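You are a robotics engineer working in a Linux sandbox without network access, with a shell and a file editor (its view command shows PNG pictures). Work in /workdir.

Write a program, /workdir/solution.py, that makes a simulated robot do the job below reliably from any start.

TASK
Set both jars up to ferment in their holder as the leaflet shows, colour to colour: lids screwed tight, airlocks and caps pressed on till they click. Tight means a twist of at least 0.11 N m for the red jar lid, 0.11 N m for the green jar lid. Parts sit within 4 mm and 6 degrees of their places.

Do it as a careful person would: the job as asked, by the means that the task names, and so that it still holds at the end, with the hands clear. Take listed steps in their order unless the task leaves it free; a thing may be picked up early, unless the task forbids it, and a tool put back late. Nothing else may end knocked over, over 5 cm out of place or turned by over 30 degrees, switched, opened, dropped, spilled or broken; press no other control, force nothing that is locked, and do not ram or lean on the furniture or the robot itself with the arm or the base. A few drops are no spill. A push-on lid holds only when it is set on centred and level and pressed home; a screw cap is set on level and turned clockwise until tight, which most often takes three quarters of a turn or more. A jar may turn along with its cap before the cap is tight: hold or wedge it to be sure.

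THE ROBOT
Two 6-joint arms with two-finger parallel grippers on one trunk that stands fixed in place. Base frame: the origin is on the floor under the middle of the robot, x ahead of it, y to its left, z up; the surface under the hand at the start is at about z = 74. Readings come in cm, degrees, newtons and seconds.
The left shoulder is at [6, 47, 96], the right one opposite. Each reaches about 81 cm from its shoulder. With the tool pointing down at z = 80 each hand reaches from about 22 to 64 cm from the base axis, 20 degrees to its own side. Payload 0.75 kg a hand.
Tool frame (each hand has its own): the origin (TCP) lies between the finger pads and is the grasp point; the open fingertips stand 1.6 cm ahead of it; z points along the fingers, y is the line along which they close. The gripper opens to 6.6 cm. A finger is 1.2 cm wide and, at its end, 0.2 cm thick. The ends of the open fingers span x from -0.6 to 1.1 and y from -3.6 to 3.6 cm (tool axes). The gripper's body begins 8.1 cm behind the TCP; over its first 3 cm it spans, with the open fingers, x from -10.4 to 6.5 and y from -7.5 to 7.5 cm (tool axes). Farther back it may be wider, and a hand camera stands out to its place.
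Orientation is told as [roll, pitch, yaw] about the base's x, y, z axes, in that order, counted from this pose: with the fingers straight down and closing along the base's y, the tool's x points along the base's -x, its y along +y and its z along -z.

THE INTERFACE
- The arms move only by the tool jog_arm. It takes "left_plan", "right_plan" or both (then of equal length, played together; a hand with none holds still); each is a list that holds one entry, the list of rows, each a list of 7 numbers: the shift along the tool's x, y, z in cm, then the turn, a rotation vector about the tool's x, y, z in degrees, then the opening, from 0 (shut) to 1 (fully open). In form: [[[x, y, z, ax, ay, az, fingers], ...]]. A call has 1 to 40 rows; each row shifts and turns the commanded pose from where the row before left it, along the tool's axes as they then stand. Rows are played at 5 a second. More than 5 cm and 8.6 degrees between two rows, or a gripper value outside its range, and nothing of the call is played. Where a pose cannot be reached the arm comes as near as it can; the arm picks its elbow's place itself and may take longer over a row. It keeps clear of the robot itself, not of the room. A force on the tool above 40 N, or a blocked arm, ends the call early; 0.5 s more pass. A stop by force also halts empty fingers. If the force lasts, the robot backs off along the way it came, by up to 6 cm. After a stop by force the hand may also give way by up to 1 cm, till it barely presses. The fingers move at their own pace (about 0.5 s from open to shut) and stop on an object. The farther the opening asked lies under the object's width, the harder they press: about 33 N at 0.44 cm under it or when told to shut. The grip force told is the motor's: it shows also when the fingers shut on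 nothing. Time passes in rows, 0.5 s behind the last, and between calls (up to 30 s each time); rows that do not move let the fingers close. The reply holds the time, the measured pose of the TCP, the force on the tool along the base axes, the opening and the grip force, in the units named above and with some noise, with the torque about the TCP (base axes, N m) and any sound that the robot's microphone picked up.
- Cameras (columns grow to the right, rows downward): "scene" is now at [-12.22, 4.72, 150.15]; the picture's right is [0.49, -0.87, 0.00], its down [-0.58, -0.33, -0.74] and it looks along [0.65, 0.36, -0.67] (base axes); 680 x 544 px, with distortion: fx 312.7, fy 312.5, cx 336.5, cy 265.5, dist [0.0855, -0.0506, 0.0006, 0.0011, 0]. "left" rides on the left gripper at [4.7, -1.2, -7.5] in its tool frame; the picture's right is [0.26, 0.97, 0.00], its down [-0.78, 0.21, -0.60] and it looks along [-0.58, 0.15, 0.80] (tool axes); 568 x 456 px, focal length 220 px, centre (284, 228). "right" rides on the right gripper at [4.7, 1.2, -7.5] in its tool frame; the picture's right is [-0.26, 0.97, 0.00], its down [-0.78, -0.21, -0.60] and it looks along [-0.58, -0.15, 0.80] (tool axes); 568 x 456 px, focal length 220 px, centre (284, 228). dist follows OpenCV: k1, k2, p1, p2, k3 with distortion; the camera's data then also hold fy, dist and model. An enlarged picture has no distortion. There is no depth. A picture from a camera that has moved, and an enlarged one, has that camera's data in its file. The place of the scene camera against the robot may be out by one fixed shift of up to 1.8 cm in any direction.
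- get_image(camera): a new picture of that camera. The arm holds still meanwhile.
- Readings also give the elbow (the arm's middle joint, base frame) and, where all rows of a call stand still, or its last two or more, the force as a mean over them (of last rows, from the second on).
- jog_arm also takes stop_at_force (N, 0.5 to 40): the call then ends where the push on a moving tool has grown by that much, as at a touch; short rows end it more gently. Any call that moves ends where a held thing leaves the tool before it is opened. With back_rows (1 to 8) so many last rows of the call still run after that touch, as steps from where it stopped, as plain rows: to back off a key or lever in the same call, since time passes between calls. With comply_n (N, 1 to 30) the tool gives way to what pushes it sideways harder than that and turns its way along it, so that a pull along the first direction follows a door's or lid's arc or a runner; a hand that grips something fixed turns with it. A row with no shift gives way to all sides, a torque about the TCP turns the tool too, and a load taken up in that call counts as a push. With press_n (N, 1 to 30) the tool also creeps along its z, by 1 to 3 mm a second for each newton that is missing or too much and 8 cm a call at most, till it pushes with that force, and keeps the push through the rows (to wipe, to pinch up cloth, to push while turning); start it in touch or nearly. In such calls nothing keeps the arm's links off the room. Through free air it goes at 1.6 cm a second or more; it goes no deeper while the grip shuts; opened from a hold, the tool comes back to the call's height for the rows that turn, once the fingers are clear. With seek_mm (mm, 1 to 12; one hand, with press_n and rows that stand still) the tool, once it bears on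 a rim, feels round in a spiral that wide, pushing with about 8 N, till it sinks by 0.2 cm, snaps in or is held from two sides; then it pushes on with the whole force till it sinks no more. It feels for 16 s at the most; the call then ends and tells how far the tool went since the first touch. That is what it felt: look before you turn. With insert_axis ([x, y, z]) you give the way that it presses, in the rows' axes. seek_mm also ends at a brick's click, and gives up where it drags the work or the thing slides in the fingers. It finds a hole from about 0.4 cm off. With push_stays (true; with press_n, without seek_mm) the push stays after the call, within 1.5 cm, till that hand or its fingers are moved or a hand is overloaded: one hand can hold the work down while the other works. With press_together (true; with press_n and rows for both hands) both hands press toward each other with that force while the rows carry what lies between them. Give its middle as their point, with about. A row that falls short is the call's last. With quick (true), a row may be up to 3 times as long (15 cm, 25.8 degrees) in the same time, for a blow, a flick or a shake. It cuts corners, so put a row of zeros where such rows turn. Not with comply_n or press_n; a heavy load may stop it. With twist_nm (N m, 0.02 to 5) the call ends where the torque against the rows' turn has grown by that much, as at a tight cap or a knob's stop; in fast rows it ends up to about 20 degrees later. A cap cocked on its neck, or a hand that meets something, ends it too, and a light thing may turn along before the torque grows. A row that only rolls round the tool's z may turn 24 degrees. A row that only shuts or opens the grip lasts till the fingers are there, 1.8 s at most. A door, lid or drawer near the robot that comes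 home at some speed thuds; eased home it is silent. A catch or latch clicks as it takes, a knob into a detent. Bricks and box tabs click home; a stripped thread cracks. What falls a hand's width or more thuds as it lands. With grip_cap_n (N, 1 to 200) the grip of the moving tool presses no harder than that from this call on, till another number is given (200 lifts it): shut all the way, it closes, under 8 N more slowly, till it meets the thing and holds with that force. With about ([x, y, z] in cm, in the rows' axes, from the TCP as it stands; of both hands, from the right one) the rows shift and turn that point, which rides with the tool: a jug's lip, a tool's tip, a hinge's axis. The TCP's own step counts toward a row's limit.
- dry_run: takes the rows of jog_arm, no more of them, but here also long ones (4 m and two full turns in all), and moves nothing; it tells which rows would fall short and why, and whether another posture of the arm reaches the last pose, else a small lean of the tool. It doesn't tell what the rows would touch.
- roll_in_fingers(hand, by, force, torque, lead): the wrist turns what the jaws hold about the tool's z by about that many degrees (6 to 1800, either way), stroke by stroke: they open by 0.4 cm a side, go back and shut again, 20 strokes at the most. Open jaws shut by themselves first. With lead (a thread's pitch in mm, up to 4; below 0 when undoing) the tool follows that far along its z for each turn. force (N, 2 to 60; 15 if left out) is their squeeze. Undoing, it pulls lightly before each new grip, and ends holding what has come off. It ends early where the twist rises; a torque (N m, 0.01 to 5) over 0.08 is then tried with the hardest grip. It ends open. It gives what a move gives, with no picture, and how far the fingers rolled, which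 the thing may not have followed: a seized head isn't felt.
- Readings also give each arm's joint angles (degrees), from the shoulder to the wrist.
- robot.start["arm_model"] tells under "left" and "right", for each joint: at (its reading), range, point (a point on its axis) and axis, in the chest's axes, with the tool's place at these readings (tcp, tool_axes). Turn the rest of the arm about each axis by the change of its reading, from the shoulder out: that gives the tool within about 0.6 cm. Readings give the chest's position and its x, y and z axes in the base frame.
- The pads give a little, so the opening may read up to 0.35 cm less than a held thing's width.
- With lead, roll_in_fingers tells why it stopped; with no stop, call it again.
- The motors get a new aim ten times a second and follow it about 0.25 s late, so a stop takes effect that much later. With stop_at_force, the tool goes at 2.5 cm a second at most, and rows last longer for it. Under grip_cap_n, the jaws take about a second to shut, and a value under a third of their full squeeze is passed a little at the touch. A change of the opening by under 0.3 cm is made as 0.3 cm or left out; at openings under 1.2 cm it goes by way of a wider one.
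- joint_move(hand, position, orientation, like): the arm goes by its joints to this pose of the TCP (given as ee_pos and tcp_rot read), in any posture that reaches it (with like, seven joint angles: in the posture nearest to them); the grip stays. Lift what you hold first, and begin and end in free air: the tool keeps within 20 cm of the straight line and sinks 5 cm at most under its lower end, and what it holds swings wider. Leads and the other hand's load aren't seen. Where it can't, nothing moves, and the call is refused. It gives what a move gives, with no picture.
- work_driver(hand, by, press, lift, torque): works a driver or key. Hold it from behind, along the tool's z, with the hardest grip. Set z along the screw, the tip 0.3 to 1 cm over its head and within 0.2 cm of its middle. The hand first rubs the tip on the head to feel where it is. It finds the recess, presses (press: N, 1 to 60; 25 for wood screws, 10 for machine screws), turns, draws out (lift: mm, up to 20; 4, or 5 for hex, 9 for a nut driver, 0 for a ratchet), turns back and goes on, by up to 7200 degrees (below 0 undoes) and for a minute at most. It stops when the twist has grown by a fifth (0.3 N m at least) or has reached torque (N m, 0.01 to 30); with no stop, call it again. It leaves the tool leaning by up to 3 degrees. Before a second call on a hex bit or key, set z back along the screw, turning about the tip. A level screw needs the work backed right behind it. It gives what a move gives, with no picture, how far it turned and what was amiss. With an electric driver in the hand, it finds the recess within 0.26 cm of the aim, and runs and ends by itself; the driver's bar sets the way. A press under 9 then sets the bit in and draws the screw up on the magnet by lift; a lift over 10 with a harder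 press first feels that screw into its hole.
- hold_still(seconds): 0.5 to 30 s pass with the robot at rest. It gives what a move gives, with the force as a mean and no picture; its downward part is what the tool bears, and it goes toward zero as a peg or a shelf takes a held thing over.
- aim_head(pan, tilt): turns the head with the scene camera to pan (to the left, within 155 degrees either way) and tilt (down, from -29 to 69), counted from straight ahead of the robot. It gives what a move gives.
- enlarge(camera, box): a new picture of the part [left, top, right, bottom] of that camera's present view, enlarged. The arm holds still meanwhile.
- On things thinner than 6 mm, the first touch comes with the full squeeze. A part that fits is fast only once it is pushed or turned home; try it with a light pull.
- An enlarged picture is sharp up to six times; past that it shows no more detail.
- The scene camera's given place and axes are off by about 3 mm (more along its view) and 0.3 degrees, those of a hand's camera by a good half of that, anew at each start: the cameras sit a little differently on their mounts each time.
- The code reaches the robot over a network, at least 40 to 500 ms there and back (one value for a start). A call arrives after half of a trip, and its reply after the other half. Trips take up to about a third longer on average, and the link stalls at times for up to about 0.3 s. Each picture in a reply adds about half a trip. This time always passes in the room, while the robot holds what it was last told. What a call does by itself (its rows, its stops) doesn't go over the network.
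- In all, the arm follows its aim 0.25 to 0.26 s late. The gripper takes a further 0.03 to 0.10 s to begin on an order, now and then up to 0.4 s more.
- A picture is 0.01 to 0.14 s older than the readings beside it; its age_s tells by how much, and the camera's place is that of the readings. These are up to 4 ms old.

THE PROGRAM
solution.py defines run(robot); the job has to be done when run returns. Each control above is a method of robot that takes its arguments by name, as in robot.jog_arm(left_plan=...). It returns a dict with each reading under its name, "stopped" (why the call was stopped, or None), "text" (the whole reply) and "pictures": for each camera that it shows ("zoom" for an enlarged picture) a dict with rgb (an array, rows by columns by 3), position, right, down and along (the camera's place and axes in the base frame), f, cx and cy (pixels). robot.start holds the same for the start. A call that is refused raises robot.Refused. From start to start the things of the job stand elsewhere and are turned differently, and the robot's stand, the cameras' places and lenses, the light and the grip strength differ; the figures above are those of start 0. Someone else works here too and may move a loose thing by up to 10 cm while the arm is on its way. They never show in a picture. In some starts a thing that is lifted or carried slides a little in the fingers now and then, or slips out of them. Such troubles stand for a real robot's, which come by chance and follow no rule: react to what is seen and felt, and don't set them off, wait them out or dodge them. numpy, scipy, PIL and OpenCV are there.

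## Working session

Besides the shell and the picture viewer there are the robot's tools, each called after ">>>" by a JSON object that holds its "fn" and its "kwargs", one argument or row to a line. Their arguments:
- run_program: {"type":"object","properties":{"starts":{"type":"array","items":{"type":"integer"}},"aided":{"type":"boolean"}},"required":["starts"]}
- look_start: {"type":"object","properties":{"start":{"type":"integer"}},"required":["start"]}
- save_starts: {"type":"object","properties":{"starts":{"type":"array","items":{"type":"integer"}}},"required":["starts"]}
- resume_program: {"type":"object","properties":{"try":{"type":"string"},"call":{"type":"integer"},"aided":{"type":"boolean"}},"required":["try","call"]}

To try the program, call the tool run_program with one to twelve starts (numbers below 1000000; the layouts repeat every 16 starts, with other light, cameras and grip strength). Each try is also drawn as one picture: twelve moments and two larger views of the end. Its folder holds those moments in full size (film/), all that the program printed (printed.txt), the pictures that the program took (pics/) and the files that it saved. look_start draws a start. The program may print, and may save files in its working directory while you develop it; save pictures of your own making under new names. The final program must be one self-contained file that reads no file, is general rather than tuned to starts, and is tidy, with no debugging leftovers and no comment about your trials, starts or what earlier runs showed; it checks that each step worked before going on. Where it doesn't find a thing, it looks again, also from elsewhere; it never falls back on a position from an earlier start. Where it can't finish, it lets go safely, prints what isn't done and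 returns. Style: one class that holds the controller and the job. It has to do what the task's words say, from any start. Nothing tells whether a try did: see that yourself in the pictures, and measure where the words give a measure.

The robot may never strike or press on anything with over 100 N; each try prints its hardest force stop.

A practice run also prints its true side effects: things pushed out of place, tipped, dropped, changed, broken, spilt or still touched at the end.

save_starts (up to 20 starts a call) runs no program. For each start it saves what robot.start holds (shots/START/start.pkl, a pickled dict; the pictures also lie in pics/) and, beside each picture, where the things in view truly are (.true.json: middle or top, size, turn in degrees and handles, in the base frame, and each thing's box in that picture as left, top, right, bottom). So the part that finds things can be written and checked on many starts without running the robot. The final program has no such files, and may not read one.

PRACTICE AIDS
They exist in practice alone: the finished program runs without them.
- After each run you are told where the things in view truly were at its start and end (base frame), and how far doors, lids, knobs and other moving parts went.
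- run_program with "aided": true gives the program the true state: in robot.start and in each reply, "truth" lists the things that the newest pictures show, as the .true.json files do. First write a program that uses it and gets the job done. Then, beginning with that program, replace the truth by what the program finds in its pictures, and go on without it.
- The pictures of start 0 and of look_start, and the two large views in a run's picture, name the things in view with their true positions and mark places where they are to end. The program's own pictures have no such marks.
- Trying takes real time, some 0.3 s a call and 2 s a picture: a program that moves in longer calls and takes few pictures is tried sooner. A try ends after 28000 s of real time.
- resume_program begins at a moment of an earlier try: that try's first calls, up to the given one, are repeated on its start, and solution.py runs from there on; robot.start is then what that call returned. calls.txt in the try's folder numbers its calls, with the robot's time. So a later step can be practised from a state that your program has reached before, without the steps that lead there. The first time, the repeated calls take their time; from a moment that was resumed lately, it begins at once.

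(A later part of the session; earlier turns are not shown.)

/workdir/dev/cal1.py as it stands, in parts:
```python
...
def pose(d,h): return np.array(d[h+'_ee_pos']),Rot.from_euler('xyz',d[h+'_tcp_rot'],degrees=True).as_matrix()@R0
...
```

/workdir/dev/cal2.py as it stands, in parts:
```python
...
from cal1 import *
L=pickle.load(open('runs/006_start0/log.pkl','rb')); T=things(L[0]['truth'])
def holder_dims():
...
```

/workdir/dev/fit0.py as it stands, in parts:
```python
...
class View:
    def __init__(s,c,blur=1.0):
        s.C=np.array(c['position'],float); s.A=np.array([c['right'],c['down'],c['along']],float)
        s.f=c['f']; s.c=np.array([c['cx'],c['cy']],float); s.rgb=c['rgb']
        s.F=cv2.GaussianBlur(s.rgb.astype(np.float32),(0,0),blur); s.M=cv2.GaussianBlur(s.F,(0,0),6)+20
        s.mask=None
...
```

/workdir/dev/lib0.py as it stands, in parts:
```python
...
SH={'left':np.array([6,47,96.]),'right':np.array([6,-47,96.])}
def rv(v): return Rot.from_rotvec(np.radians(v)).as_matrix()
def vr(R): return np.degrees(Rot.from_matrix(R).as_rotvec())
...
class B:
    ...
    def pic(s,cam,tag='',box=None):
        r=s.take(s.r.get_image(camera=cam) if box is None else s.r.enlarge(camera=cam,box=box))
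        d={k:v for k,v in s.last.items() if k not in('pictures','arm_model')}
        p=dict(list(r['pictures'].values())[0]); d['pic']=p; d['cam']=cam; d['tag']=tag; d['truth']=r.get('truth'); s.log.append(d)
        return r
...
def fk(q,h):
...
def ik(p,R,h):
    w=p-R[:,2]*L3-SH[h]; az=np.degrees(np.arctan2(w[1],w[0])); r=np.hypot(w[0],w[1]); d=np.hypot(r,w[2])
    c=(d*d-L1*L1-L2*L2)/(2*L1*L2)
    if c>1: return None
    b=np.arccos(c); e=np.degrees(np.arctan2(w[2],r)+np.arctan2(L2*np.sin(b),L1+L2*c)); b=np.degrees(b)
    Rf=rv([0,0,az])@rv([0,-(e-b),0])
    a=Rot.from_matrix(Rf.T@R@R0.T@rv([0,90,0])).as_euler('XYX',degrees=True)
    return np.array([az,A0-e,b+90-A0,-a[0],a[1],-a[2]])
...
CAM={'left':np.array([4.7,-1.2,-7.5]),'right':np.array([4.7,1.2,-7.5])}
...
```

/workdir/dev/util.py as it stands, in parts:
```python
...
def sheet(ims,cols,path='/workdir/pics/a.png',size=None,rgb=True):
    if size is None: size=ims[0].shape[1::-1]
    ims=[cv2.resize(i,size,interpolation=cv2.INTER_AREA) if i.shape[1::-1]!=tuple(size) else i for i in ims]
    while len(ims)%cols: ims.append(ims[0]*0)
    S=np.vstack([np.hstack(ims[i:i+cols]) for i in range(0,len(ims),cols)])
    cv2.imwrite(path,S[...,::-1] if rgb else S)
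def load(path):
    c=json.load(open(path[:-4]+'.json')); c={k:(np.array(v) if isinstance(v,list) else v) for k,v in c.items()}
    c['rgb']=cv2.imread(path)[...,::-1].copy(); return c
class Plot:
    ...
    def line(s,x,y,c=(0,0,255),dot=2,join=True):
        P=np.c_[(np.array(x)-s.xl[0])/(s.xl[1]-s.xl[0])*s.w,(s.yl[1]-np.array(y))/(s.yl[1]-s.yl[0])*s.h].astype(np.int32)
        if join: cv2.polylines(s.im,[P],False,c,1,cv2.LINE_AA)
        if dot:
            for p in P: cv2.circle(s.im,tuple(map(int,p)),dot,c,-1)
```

```bash
cd /workdir; cat > dev/cal4.py <<'E'
import sys; sys.path.insert(0,'dev')
from cal1 import *
from lib0 import SH,CAM
out=pickle.load(open('dev/cal3.pkl','rb'))
def design(r,h):
    p,R,J,el=fk(r['q'],h); w=p-20*R[:,2]
    # gravity torque proxies
    ms=[(el*.5+SH[h]*.5,.8),(el*.5+w*.5,.9),(w+R[:,2]*8-R[:,0]*1,.75)]
    pts=[SH[h],SH[h],el,w,w,w]; first=[0,0,1,2,2,2]
    tau=np.array([sum(J[3:,j]@np.cross(c-pts[j],[0,0,-9.81*m])/100 for c,m in ms[first[j]:]) for j in range(6)])
    c=R@CAM[h]
    M=np.zeros((6,6)); M[:3,:3]=R; M[3:,3:]=R; M[:3,3:]=np.array([np.cross(R[:,k],-c) for k in range(3)]).T*np.pi/180
    return J,M,tau
if __name__=='__main__':
  for key,res in out.items():
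    h=key[1]; res=[r for r in res if r['good']>.45]
    for mode in(0,1):
        X=[];Y=[];W=[]
        for r in res:
            J,M,tau=design(r,h); X.append(np.c_[J,M,J[:,1:]*tau[1:]*mode]); Y.append(np.r_[r['t'],vr(r['Re'])])
            W.append(np.linalg.inv(np.linalg.inv(r['H'])+np.diag([.03]*3+[.05]*3)**2+(J*np.array([.1,.05,.05,.2,.2,.2])**2)@J.T))
        pr=np.r_[[2]*6,[.17]*3,[.2]*3,[.3,.3,1,1,1]]; w=np.ones(len(X))
        for it in range(8):
            A=np.diag(1/pr**2)+sum(k*x.T@m@x for k,x,m in zip(w,X,W)); th=np.linalg.solve(A,sum(k*x.T@m@y for k,x,m,y in zip(w,X,W,Y)))
            E=np.array([y-x@th for x,y in zip(X,Y)]); w=1/(1+np.array([e@m@e for e,m in zip(E,W)])/15)
        dq=np.array([np.linalg.solve(x[:,:6],e) for x,e in zip(X,E)])
        print(key,'off',th[:6],'cam',th[6:12],'flex',th[12:],'| res mm %.2f deg %.2f'%(10*np.median(np.linalg.norm(E[:,:3],axis=1)),np.median(np.linalg.norm(E[:,3:],axis=1))),'dq',1.48*np.median(abs(dq),0))
    if key==(2,'left'):
        for r,d in zip(res,dq): print('   ',r['q'].round(0),d,design(r,h)[2])
E
python3 dev/cal4.py
```

```text
(2, 'left') off [ 2.65  0.86 -2.82  4.33  5.01  0.05] cam [-0.17  0.13  0.31  0.18  0.1  -0.01] flex [0. 0. 0. 0. 0.] | res mm 2.73 deg 0.39 dq [0.25 0.5  0.36 0.27 0.36 0.38]
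(2, 'left') off [ 2.61  2.31 -3.38  4.28  4.37  0.1 ] cam [-0.19  0.14 -0.05  0.23  0.08 -0.01] flex [-0.2   0.29 -0.57 -0.44  0.02] | res mm 1.83 deg 0.31 dq [0.26 0.3  0.33 0.28 0.34 0.36]
    [ -12.   15.   89.   -0.   77. -134.] [-0.43  0.93 -1.11  0.19  0.4   0.3 ] [ 0.    6.06  3.36 -0.05 -0.06  0.  ]
    [ -9. -20. 125.   4.  58. -13.] [-0.6   0.06  0.15 -0.22 -0.71  0.72] [ 0.    2.7   3.64 -0.05  0.23  0.  ]
    [-45. -10. 120. -33.  64.  85.] [-0.02  0.37 -0.06 -0.1  -0.81 -0.07] [ 0.    3.53  3.43  0.33  0.03 -0.  ]
    [-41.  27.  76.  -0.  78.  39.] [-0.22  0.73 -1.15 -0.21  0.96  0.23] [ 0.    7.3   3.5   0.05  0.05 -0.  ]
    [-39.  13. 101.   1.  42.  -2.] [ 0.24 -0.27  0.42  1.34 -0.08 -1.11] [ 0.    6.04  3.53 -0.01  0.31 -0.  ]
    [-39.  -3. 112.  -1.  71.  55.] [ 0.23 -0.09 -0.02 -0.12  0.   -0.21] [ 0.    4.3   3.36  0.06  0.04 -0.  ]
    [-58.  33.  58.  -0.  90. -79.] [ 0.15 -0.38  0.6  -0.07 -0.39 -0.08] [ 0.    7.86  3.53 -0.07  0.    0.  ]
    [-35.  13.  95.  13.  56. -38.] [ 0.11 -0.24  0.54  0.44 -0.21 -0.3 ] [ 0.    6.14  3.56 -0.14  0.2   0.  ]
    [-43.  13.  96.   0.  72. -13.] [ 0.06 -0.19  0.13 -0.2  -0.   -0.04] [ 0.    5.96  3.39 -0.02  0.05  0.  ]
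    [-59.  32.  64.   0.  85.  56.] [ 0.07 -0.13  0.15 -0.12  0.26 -0.08] [ 0.    7.73  3.55  0.06  0.03 -0.  ]
    [-37. -10. 122. -15.  55.  47.] [ 0.29 -0.15  0.22  0.53 -0.63 -0.54] [ 0.    3.62  3.46  0.16  0.17 -0.  ]
    [-11.   0. 109.  11.  63. -53.] [-0.63  0.27 -0.42 -0.39  0.12  0.94] [ 0.    4.7   3.46 -0.14  0.12  0.  ]
    [-31.   8.  94.   0.  78. 141.] [-0.08  0.75 -1.27  0.02  0.95  0.06] [ 0.    5.45  3.38  0.04 -0.06 -0.  ]
    [-44.  49.  34.   4.  93. -34.] [-0.07  1.34 -2.2   0.04  1.14  0.25] [ 0.    8.94  3.61 -0.08  0.11  0.  ]
    [-31.  -0. 112.   0.  70.  38.] [-0.18  0.07 -0.15 -0.32  0.05  0.32] [ 0.    4.48  3.31  0.04  0.04 -0.  ]
    [-43.  30.  69.   3.  75. -26.] [ 0.03 -0.04  0.21  0.16 -0.21 -0.01] [ 0.    7.7   3.61 -0.06  0.12  0.  ]
    [-38.  13.  91.   6.  71. -37.] [ 0.17  0.12 -0.2   0.13  0.23 -0.06] [ 0.    6.07  3.55 -0.1   0.11  0.  ]
    [-39.  22.  82.  -2.  64.   8.] [ 0.02  0.2  -0.32  0.41  0.34 -0.39] [ 0.    6.99  3.61  0.03  0.19 -0.  ]
    [-55.  20.  83.  -0.  79.  77.] [ 0.27 -0.27  0.24  0.01  0.22 -0.36] [ 0.    6.64  3.44  0.07 -0.   -0.  ]
    [-22.  -1. 109.  12.  61. -44.] [-0.24  0.06 -0.11 -0.15  0.01  0.57] [ 0.    4.67  3.53 -0.15  0.16  0.  ]
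    [-49.  22.  80.  -1.  77.  31.] [-0.15 -0.08  0.06 -0.31  0.13  0.16] [ 0.    6.94  3.53  0.05  0.07 -0.  ]
(2, 'right') off [ 0.39 -0.2   0.13  0.1  -0.44 -0.88] cam [-0.   -0.02  0.03  0.09  0.04  0.01] flex [0. 0. 0. 0. 0.] | res mm 0.72 deg 0.19 dq [0.12 0.11 0.16 0.21 0.26 0.22]
(2, 'right') off [ 0.4  -0.67  0.37  0.11 -0.42 -0.89] cam [ 0.01 -0.02  0.05  0.09  0.06  0.01] flex [ 0.06 -0.08 -0.1   0.02  0.01] | res mm 0.63 deg 0.19 dq [0.12 0.1  0.14 0.22 0.25 0.2 ]
(3, 'left') off [-0.15  0.63 -0.85 -1.09  1.39 -0.87] cam [ 0.02  0.17 -0.1   0.11  0.13 -0.01] flex [0. 0. 0. 0. 0.] | res mm 1.26 deg 0.31 dq [0.22 0.16 0.4  0.3  0.35 0.33]
(3, 'left') off [-0.16  0.85 -0.65 -1.12  1.31 -0.89] cam [ 0.02  0.17 -0.15  0.11  0.17 -0.01] flex [-0.03 -0.04 -0.48 -0.18  0.03] | res mm 1.20 deg 0.29 dq [0.23 0.18 0.39 0.32 0.36 0.34]
(3, 'right') off [-0.96  0.25 -0.34 -1.76  1.38 -3.3 ] cam [-0.02 -0.39 -0.07 -0.26 -0.02  0.08] flex [0. 0. 0. 0. 0.] | res mm 1.46 deg 0.21 dq [0.15 0.25 0.3  0.29 0.47 0.23]
(3, 'right') off [-1.01  1.03  0.04 -1.81  1.36 -3.22] cam [-0.02 -0.36 -0.17 -0.23 -0.03  0.07] flex [-0.1  -0.1  -0.16 -0.51 -0.01] | res mm 1.26 deg 0.25 dq [0.16 0.24 0.24 0.32 0.38 0.24]
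(13, 'left') off [ 0.09 -0.71  0.94  0.77 -1.13  2.1 ] cam [ 0.21  0.   -0.25 -0.07  0.31 -0.03] flex [0. 0. 0. 0. 0.] | res mm 2.09 deg 0.22 dq [0.31 0.26 0.61 0.29 0.69 0.39]
(13, 'left') off [ 0.08 -1.29  0.81  0.75 -0.92  2.13] cam [ 0.22  0.02 -0.12 -0.06  0.3  -0.03] flex [ 0.08 -0.    0.63  0.22  0.02] | res mm 1.88 deg 0.26 dq [0.33 0.24 0.5  0.23 0.61 0.36]
(13, 'right') off [ 0.99 -0.81  1.11  0.71 -3.29 -0.42] cam [ 0.25  0.1  -0.3   0.18 -0.1   0.  ] flex [0. 0. 0. 0. 0.] | res mm 1.64 deg 0.28 dq [0.33 0.3  0.5  0.29 0.19 0.47]
(13, 'right') off [ 1.02 -1.89  0.66  0.72 -3.25 -0.47] cam [ 0.23  0.07 -0.26  0.18 -0.06  0.  ] flex [ 0.13  0.15  0.19 -0.4  -0.01] | res mm 1.38 deg 0.26 dq [0.32 0.21 0.49 0.36 0.2  0.46]
(8, 'left') off [ 0.34 -0.29  0.06  0.8   0.01 -6.16] cam [-0.01  0.05 -0.   -0.05  0.13  0.06] flex [0. 0. 0. 0. 0.] | res mm 0.64 deg 0.14 dq [0.1  0.15 0.18 0.16 0.2  0.17]
(8, 'left') off [ 0.33 -0.31  0.35  0.8  -0.02 -6.16] cam [-0.01  0.06 -0.   -0.05  0.12  0.06] flex [ 0.   -0.09  0.03  0.23  0.02] | res mm 0.66 deg 0.14 dq [0.1  0.16 0.17 0.16 0.19 0.16]
(8, 'right') off [-0.23  1.12 -1.69  0.59  2.91  2.04] cam [-0.15  0.01 -0.02 -0.1   0.06 -0.03] flex [0. 0. 0. 0. 0.] | res mm 1.34 deg 0.17 dq [0.13 0.25 0.43 0.19 0.44 0.21]
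(8, 'right') off [-0.25  1.79 -0.97  0.56  2.82  2.06] cam [-0.14  0.04 -0.09 -0.08  0.06 -0.03] flex [-0.08 -0.21 -0.24  0.21 -0.03] | res mm 1.05 deg 0.20 dq [0.11 0.23 0.41 0.17 0.42 0.2 ]
```

```bash
cd /workdir; cat > dev/cal5.py <<'E'
import sys; sys.path.insert(0,'dev')
from cal4 import *
from scipy.optimize import least_squares
def model(th,r,h,tau):
    p,R,J,el=fk(r['q']+th[:6]+np.r_[0,th[18:23]*tau[1:]],h); B=rv(th[15:18]); p=B@(p-SH[h])+SH[h]+th[12:15]; R=B@R
    c=p+R@(CAM[h]+th[6:9]); R=R@rv(th[9:12]); p=c-R@CAM[h]
    return np.r_[r['p']+r['t']-p,vr(r['Re']@r['R']@R.T)],J
for key,res in out.items():
    h=key[1]; res=[r for r in res if r['good']>.45]; D=[design(r,h) for r in res]
    Wh=[np.linalg.cholesky(np.linalg.inv(np.linalg.inv(r['H'])+np.diag([.03]*3+[.05]*3)**2+(d[0]*np.array([.1,.05,.05,.2,.2,.2])**2)@d[0].T)).T for r,d in zip(res,D)]
    for name,bt,br,fl in(('off',1e-4,1e-4,1e-4),('base t',1,1e-4,1e-4),('base tr',1,1,1e-4),('all',1,1,.3)):
        pr=np.r_[[3]*6,[.17]*3,[.2]*3,[bt]*3,[br]*3,[fl]*5]
        o=least_squares(lambda z:np.r_[np.concatenate([w@model(z*pr,r,h,d[2])[0] for w,r,d in zip(Wh,res,D)]),z],np.zeros(23),loss='soft_l1',f_scale=2,max_nfev=12); th=o.x*pr
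        E=np.array([model(th,r,h,d[2])[0] for r,d in zip(res,D)]); dq=np.array([np.linalg.solve(d[0],e) for d,e in zip(D,E)])
        print(key,name,'cost %.0f'%o.cost,'off',th[:6].round(1),'base',th[12:18].round(1),'flex',th[18:21],'| mm %.2f deg %.2f'%(10*np.median(np.linalg.norm(E[:,:3],axis=1)),np.median(np.linalg.norm(E[:,3:],axis=1))),'dq',1.48*np.median(abs(dq),0))
E
time python3 dev/cal5.py
```

```text
(2, 'left') off cost 268 off [ 2.6  1.  -2.7  4.2  4.9  0.4] base [ 0.  0. -0. -0.  0.  0.] flex [-0. -0.  0.] | mm 2.64 deg 0.36 dq [0.26 0.53 0.36 0.29 0.41 0.39]
(2, 'left') base t cost 72 off [ 1.3 -0.3 -0.3  4.3  3.8  1.5] base [ 1.3  0.3 -0.1 -0.   0.   0. ] flex [-0. -0.  0.] | mm 1.08 deg 0.26 dq [0.18 0.16 0.29 0.22 0.26 0.28]
(2, 'left') base tr cost 58 off [ 1.1 -0.8 -0.5  4.   3.8  1.6] base [ 1.2  0.3 -0.   0.2  0.8  0.1] flex [-0. -0. -0.] | mm 0.92 deg 0.21 dq [0.16 0.12 0.25 0.14 0.26 0.24]
(2, 'left') all cost 56 off [ 1.2 -0.4 -0.8  4.1  3.7  1.5] base [1.1 0.3 0.1 0.3 0.8 0.1] flex [-0.04  0.09 -0.03] | mm 0.99 deg 0.19 dq [0.15 0.1  0.23 0.13 0.23 0.23]
(2, 'right') off cost 49 off [ 0.4 -0.2  0.1  0.1 -0.4 -0.9] base [-0.  0.  0. -0. -0.  0.] flex [ 0.  0. -0.] | mm 0.75 deg 0.20 dq [0.12 0.12 0.18 0.2  0.27 0.22]
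(2, 'right') base t cost 35 off [ 0.   0.2 -0.   0.1 -0.6 -0.5] base [-0.3  0.1  0.3 -0.  -0.   0. ] flex [ 0.  0. -0.] | mm 0.67 deg 0.15 dq [0.12 0.11 0.19 0.17 0.23 0.24]
(2, 'right') base tr cost 30 off [ 0.1  0.4  0.1 -0.3 -0.6 -0.5] base [-0.2  0.1  0.2  0.1 -0.6  0. ] flex [ 0. -0.  0.] | mm 0.61 deg 0.13 dq [0.1  0.11 0.16 0.14 0.15 0.19]
(2, 'right') all cost 29 off [ 0.1  0.1  0.5 -0.2 -0.5 -0.5] base [-0.2  0.1  0.1  0.  -0.5  0. ] flex [ 0.02 -0.12  0.04] | mm 0.61 deg 0.12 dq [0.11 0.1  0.16 0.15 0.16 0.17]
(3, 'left') off cost 206 off [-0.2  0.6 -0.8 -1.1  1.4 -0.9] base [ 0. -0.  0.  0.  0. -0.] flex [-0. -0. -0.] | mm 1.26 deg 0.31 dq [0.2  0.18 0.4  0.31 0.38 0.32]
(3, 'left') base t cost 161 off [-0.2 -0.   0.5 -1.1  0.8 -0.9] base [ 0.4 -0.2  0.5  0.  -0.  -0. ] flex [ 0.  0. -0.] | mm 1.07 deg 0.22 dq [0.21 0.15 0.26 0.26 0.3  0.37]
(3, 'left') base tr cost 156 off [-0.2 -0.1  0.6 -0.9  0.8 -0.9] base [ 0.6 -0.2  0.4  0.1 -0.3 -0. ] flex [ 0. -0.  0.] | mm 0.97 deg 0.20 dq [0.2  0.12 0.26 0.27 0.33 0.41]
(3, 'left') all cost 155 off [-0.2 -0.2  1.1 -0.8  0.9 -0.9] base [ 0.6 -0.2  0.4  0.1 -0.3 -0. ] flex [ 0.01 -0.14 -0.01] | mm 1.04 deg 0.21 dq [0.2  0.13 0.28 0.28 0.31 0.42]
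(3, 'right') off cost 384 off [-1.   0.1 -0.3 -1.7  1.4 -3.3] base [ 0. -0. -0.  0.  0.  0.] flex [-0. -0. -0.] | mm 1.46 deg 0.24 dq [0.1  0.23 0.33 0.29 0.39 0.24]
(3, 'right') base t cost 358 off [-0.4 -0.7  0.3 -1.7  1.5 -3.9] base [ 0.7 -0.2 -0.3  0.   0.   0. ] flex [-0.  0. -0.] | mm 0.88 deg 0.20 dq [0.17 0.11 0.2  0.23 0.31 0.23]
(3, 'right') base tr cost 358 off [-0.4 -0.9  0.2 -1.7  1.6 -3.8] base [ 0.6 -0.1 -0.3 -0.1  0.3 -0. ] flex [-0. -0. -0.] | mm 0.86 deg 0.20 dq [0.16 0.14 0.24 0.17 0.31 0.23]
(3, 'right') all cost 357 off [-0.4 -0.9  0.1 -1.7  1.5 -3.8] base [ 0.6 -0.1 -0.3 -0.2  0.3 -0. ] flex [-0.    0.02 -0.19] | mm 0.91 deg 0.20 dq [0.16 0.14 0.24 0.17 0.34 0.23]
(13, 'left') off cost 142 off [ 0.1 -0.6  1.   0.7 -1.2  2.1] base [-0.  0.  0.  0. -0. -0.] flex [0. 0. 0.] | mm 2.26 deg 0.21 dq [0.34 0.29 0.63 0.3  0.71 0.38]
(13, 'left') base t cost 69 off [ 0.3  0.2 -0.1  0.8 -1.1  1.9] base [-0.6  0.2  0.4  0.   0.   0. ] flex [-0. -0.  0.] | mm 0.90 deg 0.22 dq [0.16 0.16 0.28 0.22 0.26 0.29]
(13, 'left') base tr cost 68 off [ 0.2  0.1 -0.3  0.7 -1.   1.9] base [-0.6  0.2  0.3  0.1  0.2  0. ] flex [-0. -0. -0.] | mm 0.84 deg 0.23 dq [0.18 0.17 0.28 0.23 0.24 0.31]
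(13, 'left') all cost 66 off [ 0.3  0.4 -0.3  0.8 -1.1  1.9] base [-0.6  0.2  0.4  0.1  0.2  0. ] flex [-0.04  0.01 -0.08] | mm 0.81 deg 0.22 dq [0.17 0.17 0.27 0.15 0.25 0.31]
(13, 'right') off cost 81 off [ 0.9 -0.8  1.1  0.7 -3.4 -0.4] base [-0.  0.  0. -0. -0. -0.] flex [0. 0. 0.] | mm 2.00 deg 0.28 dq [0.32 0.35 0.5  0.32 0.19 0.49]
(13, 'right') base t cost 38 off [ 0.2  0.2  0.3  0.8 -3.5  0.3] base [-0.9  0.1  0.5 -0.  -0.  -0. ] flex [0. 0. 0.] | mm 1.02 deg 0.19 dq [0.18 0.14 0.18 0.22 0.12 0.3 ]
(13, 'right') base tr cost 36 off [ 0.2  0.7  0.4  0.7 -3.6  0.3] base [-0.9  0.1  0.5  0.3 -0.4  0. ] flex [0. 0. 0.] | mm 1.09 deg 0.23 dq [0.19 0.15 0.15 0.22 0.11 0.29]
(13, 'right') all cost 34 off [ 0.3  0.1  0.4  0.7 -3.5  0.2] base [-0.8  0.2  0.4  0.3 -0.4  0. ] flex [ 0.05 -0.    0.14] | mm 1.09 deg 0.20 dq [0.18 0.13 0.2  0.22 0.11 0.31]
(8, 'left') off cost 90 off [ 0.4 -0.3  0.1  0.8  0.  -6.2] base [ 0.  0.  0. -0. -0.  0.] flex [ 0.  0. -0.] | mm 0.63 deg 0.14 dq [0.13 0.15 0.18 0.19 0.23 0.21]
(8, 'left') base t cost 86 off [ 0.2 -0.4  0.3  0.8 -0.1 -6.1] base [ 0.1  0.1  0.2 -0.  -0.  -0. ] flex [ 0. -0. -0.] | mm 0.67 deg 0.14 dq [0.13 0.14 0.2  0.18 0.18 0.21]
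(8, 'left') base tr cost 77 off [ 0.2  0.1  0.5  0.8 -0.3 -6. ] base [ 0.1  0.1  0.3 -0.4 -0.4  0. ] flex [0. 0. 0.] | mm 0.62 deg 0.16 dq [0.09 0.12 0.16 0.15 0.17 0.24]
(8, 'left') all cost 73 off [ 0.1 -0.3  0.2  0.7 -0.2 -6. ] base [ 0.2  0.   0.2 -0.5 -0.4  0. ] flex [0.04 0.09 0.22] | mm 0.76 deg 0.12 dq [0.11 0.17 0.19 0.15 0.17 0.17]
(8, 'right') off cost 158 off [-0.2  1.1 -1.6  0.6  2.8  2.1] base [ 0. -0. -0.  0.  0. -0.] flex [-0. -0. -0.] | mm 1.38 deg 0.18 dq [0.16 0.24 0.38 0.18 0.38 0.26]
(8, 'right') base t cost 130 off [ 0.4  0.1 -0.7  0.5  3.1  1.5] base [ 0.8 -0.  -0.4  0.   0.   0. ] flex [-0. -0. -0.] | mm 0.84 deg 0.18 dq [0.09 0.13 0.32 0.17 0.35 0.2 ]
(8, 'right') base tr cost 128 off [ 0.3  0.  -0.8  0.7  3.1  1.5] base [ 0.7  0.  -0.4  0.   0.2  0. ] flex [-0. -0. -0.] | mm 0.73 deg 0.18 dq [0.09 0.13 0.38 0.15 0.35 0.21]
(8, 'right') all cost 128 off [ 0.3  0.  -0.5  0.7  3.1  1.5] base [ 0.7  0.  -0.4 -0.   0.3  0. ] flex [-0.   -0.09 -0.17] | mm 0.74 deg 0.18 dq [0.09 0.13 0.37 0.16 0.36 0.2 ]
real	0m45.638s
user	0m44.383s
sys	0m0.127s
```

```bash
cd /workdir
python3 - <<'E'
import sys; sys.path.insert(0,'dev')
from cal4 import *
rows=[]
for s in (0,1):
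  L=pickle.load(open(f'runs/005_start{s}/log.pkl','rb'))
  for k in range(6):
    D=[d for d in L if d['tag'][0]==k]
    qc=np.array([ik(*d['cmd'],'left') for d in D]); qm=np.array([ik(*pose(d,'left'),'left') for d in D]); o=qm-qc; dq=np.diff(qm,axis=0); dc=np.diff(qc,axis=0)
    tau=design(dict(q=qc[0]),'left')[2]; J=fk(qc[0],'left')[2].copy(); J[:3]*=180/np.pi/100
    t=np.array([-J.T@np.r_[d['left_ft_force'],d['left_torque']] for d in D])
    up=[np.median(o[1:][(dq[:,j]>.6*dc[:,j])&(dc[:,j]>0),j]) for j in range(6)]; dn=[np.median(o[1:][(dq[:,j]<.6*dc[:,j])&(dc[:,j]<0),j]) for j in range(6)]
    print(s,k,'tau',tau[[1,2,4]],'+',np.array(up),'-',np.array(dn),'slope Nm/deg',np.array([np.polyfit(-o[:,j],t[:,j],1)[0] for j in range(6)]))
    if (s,k)==(0,3): S=[(d['tag'][1],oo,d['left_ft_force'],d['left_torque']) for d,oo in zip(D,o)]
for x in S[::2]: print('%.1f'%x[0],*x[1:])
E
```

```text
0 0 tau [3.8  3.17 0.07] + [-0.18 -0.07 -0.18 -0.22 -0.26  0.04] - [ 0.2   1.6   0.75  0.23  0.26 -0.11] slope Nm/deg [ 0.48 -0.16  2.7  -0.04 -1.74  0.05]
0 1 tau [6.69 3.5  0.07] + [-0.25  0.3  -0.12 -0.23 -0.12 -0.  ] - [0.14 2.33 0.65 0.03 0.24 0.14] slope Nm/deg [ 0.52 -0.02  3.   -0.06 -2.88  0.09]
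0 2 tau [8.88 3.61 0.07] + [-0.15  0.53  0.37 -0.05 -0.05 -0.13] - [ 0.12  2.67  0.56  0.1  -0.03  0.21] slope Nm/deg [-0.1  -0.52  2.19  0.25 -2.1   0.02]
0 3 tau [7.85 3.72 0.4 ] + [-0.14  0.31  0.09 -0.03 -0.13  0.06] - [0.12 2.7  0.85 0.04 0.21 0.09] slope Nm/deg [ 0.67  0.15  2.62  0.05 -1.9   0.09]
0 4 tau [7.03 3.05 0.27] + [-0.14  0.27  0.01  0.05 -0.05  0.07] - [ 0.1   2.38  0.63 -0.01  0.22  0.08] slope Nm/deg [ 0.48  0.19  2.69  0.03 -1.86  0.09]
0 5 tau [8.74 3.86 0.43] + [-0.15  0.49 -0.22  0.05  0.2  -0.1 ] - [ 0.13  3.07  0.66 -0.05  0.42  0.06] slope Nm/deg [ 1.04  0.17  2.3   0.06 -1.71  0.06]
1 0 tau [3.8  3.17 0.07] + [-0.2  -0.05 -0.09 -0.14 -0.2  -0.08] - [0.05 1.61 0.79 0.01 0.12 0.16] slope Nm/deg [ 0.55 -0.2   3.18 -0.05 -2.67  0.06]
1 1 tau [6.69 3.5  0.07] + [-0.17  0.22 -0.11 -0.16 -0.03 -0.07] - [0.14 2.42 0.72 0.12 0.15 0.08] slope Nm/deg [ 0.42 -0.19  3.51  0.04 -2.86  0.06]
1 2 tau [8.88 3.61 0.07] + [-0.14  0.33  0.26 -0.09 -0.18 -0.2 ] - [0.16 2.96 0.93 0.07 0.   0.21] slope Nm/deg [ 0.33 -0.27  1.73  0.1  -1.82  0.03]
1 3 tau [7.85 3.72 0.4 ] + [-0.1   0.23 -0.03  0.16 -0.02 -0.16] - [ 0.14  2.81  1.04 -0.15  0.24  0.06] slope Nm/deg [ 0.3   0.12  2.89  0.04 -2.67  0.04]
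1 4 tau [7.03 3.05 0.27] + [-0.09  0.27 -0.07  0.15  0.04 -0.01] - [ 0.13  2.49  0.65 -0.07  0.17  0.14] slope Nm/deg [ 0.65  0.22  2.74 -0.01 -1.81  0.03]
1 5 tau [8.74 3.86 0.43] + [-0.09  0.33 -0.15 -0.04  0.01 -0.24] - [0.12 3.08 0.85 0.08 0.31 0.02] slope Nm/deg [ 1.05 -0.02  2.75 -0.   -2.4   0.06]
0.0 [-0.04  0.33 -0.02  0.12  0.29 -0.19] [0.5, -0.6, 2.4] [0.09, 0.13, 0.0]
0.8 [-0.14  0.3   0.9  -0.17 -0.18 -0.1 ] [-4.9, 2.7, 0.0] [-0.04, -0.09, -0.02]
1.6 [-0.14  0.35  0.85  0.08 -0.28 -0.44] [-5.2, 3.8, -0.6] [-0.04, -0.15, -0.01]
2.4 [-0.18  0.15  1.23  0.1  -0.48 -0.2 ] [-4.3, 3.3, -0.2] [-0.05, -0.17, 0.01]
1.6 [0.15 1.05 0.31 0.29 0.15 0.01] [0.3, 0.5, -0.7] [-0.12, -0.07, 0.01]
0.8 [ 0.12  1.88 -0.11  0.04  0.34  0.19] [3.6, -2.4, 1.3] [0.06, 0.1, -0.03]
0.0 [ 0.11  2.64  0.14 -0.06  0.01  0.58] [5.2, -3.7, -0.7] [0.06, 0.15, 0.04]
-0.8 [ 0.12  2.79 -0.21 -0.04  0.4   0.43] [6.3, -3.5, -1.3] [-0.02, 0.06, 0.03]
-1.6 [ 0.28  2.7  -0.01  0.21  0.36  0.07] [5.4, -4.0, -2.0] [0.06, 0.07, -0.02]
-2.4 [ 0.13  2.76 -0.31 -0.04  0.73  0.13] [5.7, -3.5, -0.1] [0.07, 0.14, 0.03]
-1.6 [-0.09  1.85  0.63 -0.08 -0.15  0.13] [0.7, 0.3, -2.5] [-0.02, -0.1, -0.01]
-0.8 [-0.13  1.05  0.51 -0.06  0.3  -0.42] [-3.5, 1.0, -0.5] [0.01, -0.02, -0.02]
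-0.0 [-0.15  0.27  0.79 -0.05  0.15 -0.22] [-5.1, 2.5, 0.1] [-0.02, -0.12, -0.03]
0.8 [-0.09  0.38  0.8   0.07 -0.06 -0.51] [-5.6, 4.7, -0.6] [-0.08, -0.14, -0.05]
1.6 [-0.22  0.23  1.07 -0.26 -0.28 -0.  ] [-5.5, 4.0, 0.4] [-0.04, -0.15, -0.04]
2.4 [-0.12  0.3   0.93  0.18 -0.13 -0.63] [-5.9, 3.2, -0.7] [-0.01, -0.13, -0.02]
```

```bash
cd /workdir
python3 - <<'E'
import sys; sys.path.insert(0,'dev')
from cal1 import *
L=pickle.load(open('runs/006_start0/log.pkl','rb'))
# mounts over starts
for s in range(0,16,4):
    d=pickle.load(open(f'shots/{s}/start.pkl','rb'))
    for h in('left','right'):
        R=np.array(d['arm_model'][h]['tool_axes']).T; c=d['pictures'][h]; p=np.array(d[h+'_ee_pos'])
        print(s,h,(R.T@(c['position']-p)).round(2),(np.array([c['right'],c['down'],c['along']])@R).round(3).tolist())
def grid(im,sc,step=20,o=(0,0)):
    im=cv2.resize(im,None,fx=sc,fy=sc,interpolation=cv2.INTER_CUBIC)
    for x in range(0,im.shape[1]//sc,step): cv2.line(im,(x*sc,0),(x*sc,6),(255,255,0)); cv2.putText(im,str(x+o[0]),(x*sc,18),0,.35,(255,255,0))
    for y in range(0,im.shape[0]//sc,step): cv2.line(im,(0,y*sc),(6,y*sc),(255,255,0)); cv2.putText(im,str(y+o[1]),(8,y*sc+4),0,.35,(255,255,0))
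    return im
g=lambda im:(255*(im/255.)**.5).astype(np.uint8)
sheet([grid(g(L[33]['pic']['rgb']),2,40)[200:],grid(g(L[63]['pic']['rgb'][300:,240:440]),6,20,(240,300))[:712,:1136]],2)
E
```

```text
0 left [ 4.84 -1.21 -7.39] [[0.257, 0.966, 0.002], [-0.776, 0.208, -0.596], [-0.577, 0.152, 0.803]]
0 right [ 4.6   1.3  -7.48] [[-0.255, 0.967, 0.001], [-0.776, -0.204, -0.597], [-0.577, -0.153, 0.802]]
4 left [ 4.77 -1.23 -7.42] [[0.255, 0.967, 0.001], [-0.776, 0.205, -0.597], [-0.578, 0.152, 0.802]]
4 right [ 4.61  1.23 -7.5 ] [[-0.257, 0.966, 0.0], [-0.775, -0.206, -0.597], [-0.577, -0.154, 0.802]]
8 left [ 4.78 -1.2  -7.43] [[0.256, 0.967, -0.0], [-0.776, 0.205, -0.596], [-0.576, 0.153, 0.803]]
8 right [ 4.63  1.2  -7.47] [[-0.256, 0.967, 0.0], [-0.776, -0.205, -0.596], [-0.576, -0.153, 0.803]]
12 left [ 4.7  -1.38 -7.35] [[0.256, 0.967, -0.0], [-0.776, 0.205, -0.596], [-0.576, 0.153, 0.803]]
12 right [ 4.79  1.37 -7.45] [[-0.256, 0.967, 0.0], [-0.776, -0.206, -0.596], [-0.576, -0.153, 0.803]]
```

View /workdir/pics/a.png

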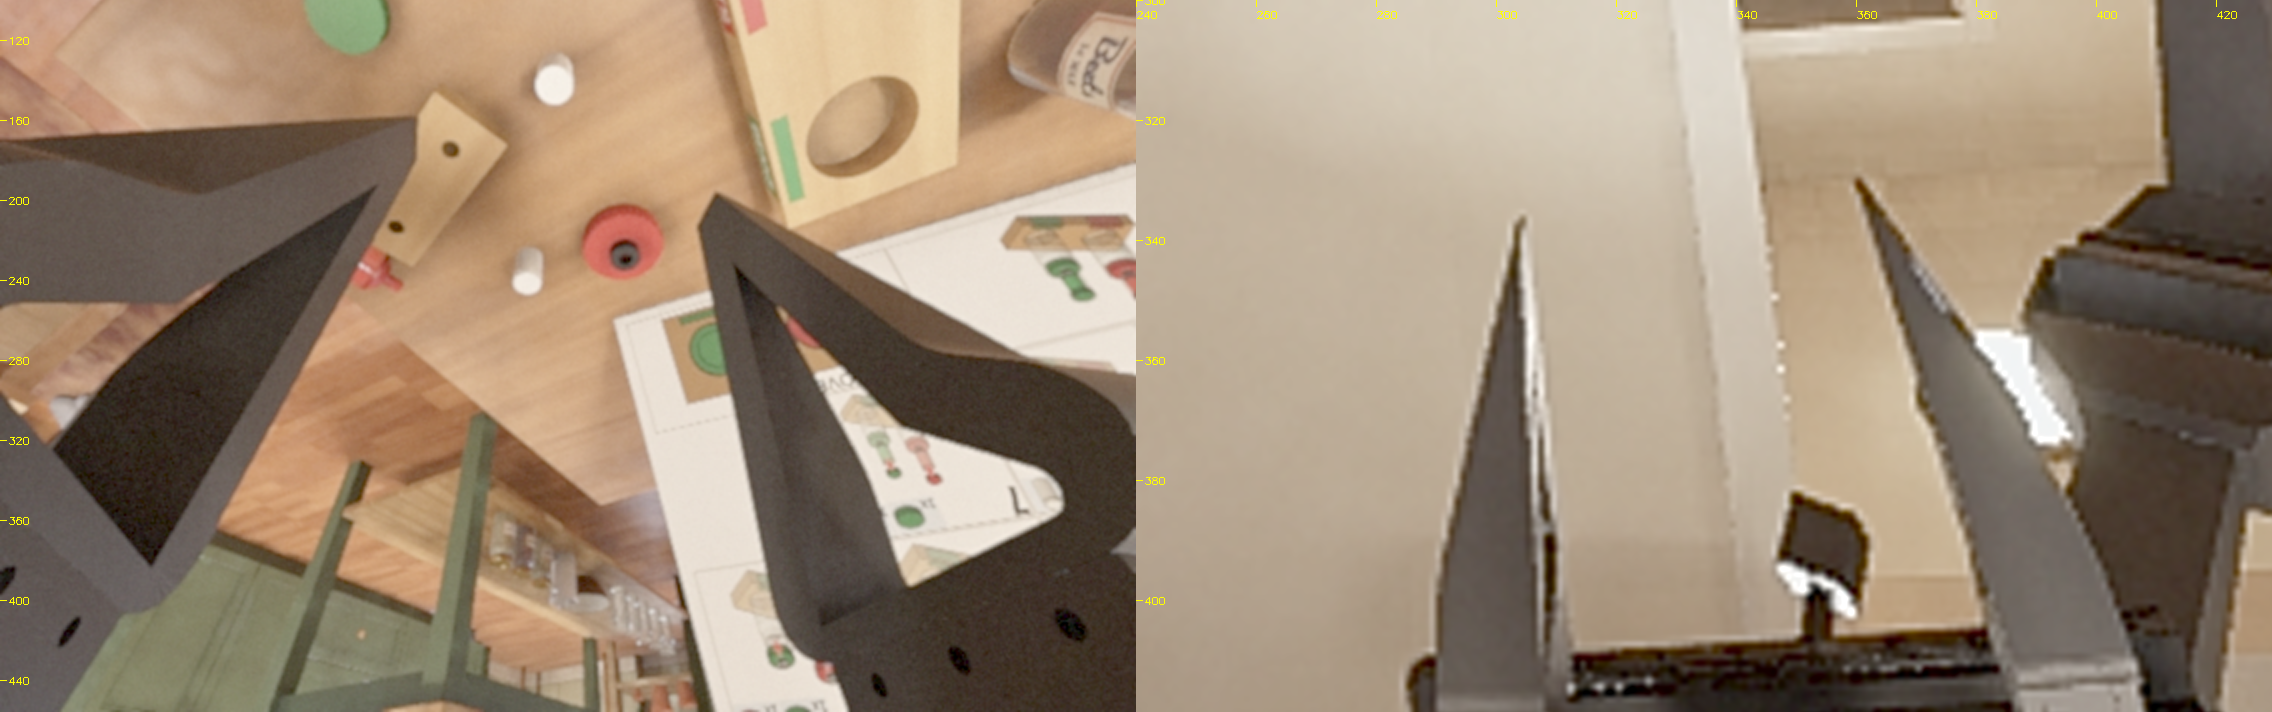

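```bash
cd /workdir; ls; ls dev runs; wc -l dev/*.py
```

```text
dev
pics
runs
shots
solution.py
start0
dev:
cal1.py
cal2.py
cal3.pkl
cal3.py
cal4.py
cal5.py
fit0.py
lib0.py
util.py

runs:
002_start1
003_start0
004_start0
005_start0
005_start1
006_start0
007_start13
007_start2
007_start3
007_start8
   24 dev/cal1.py
   41 dev/cal2.py
   21 dev/cal3.py
   29 dev/cal4.py
   15 dev/cal5.py
  122 dev/fit0.py
  103 dev/lib0.py
   28 dev/util.py
  383 total
```

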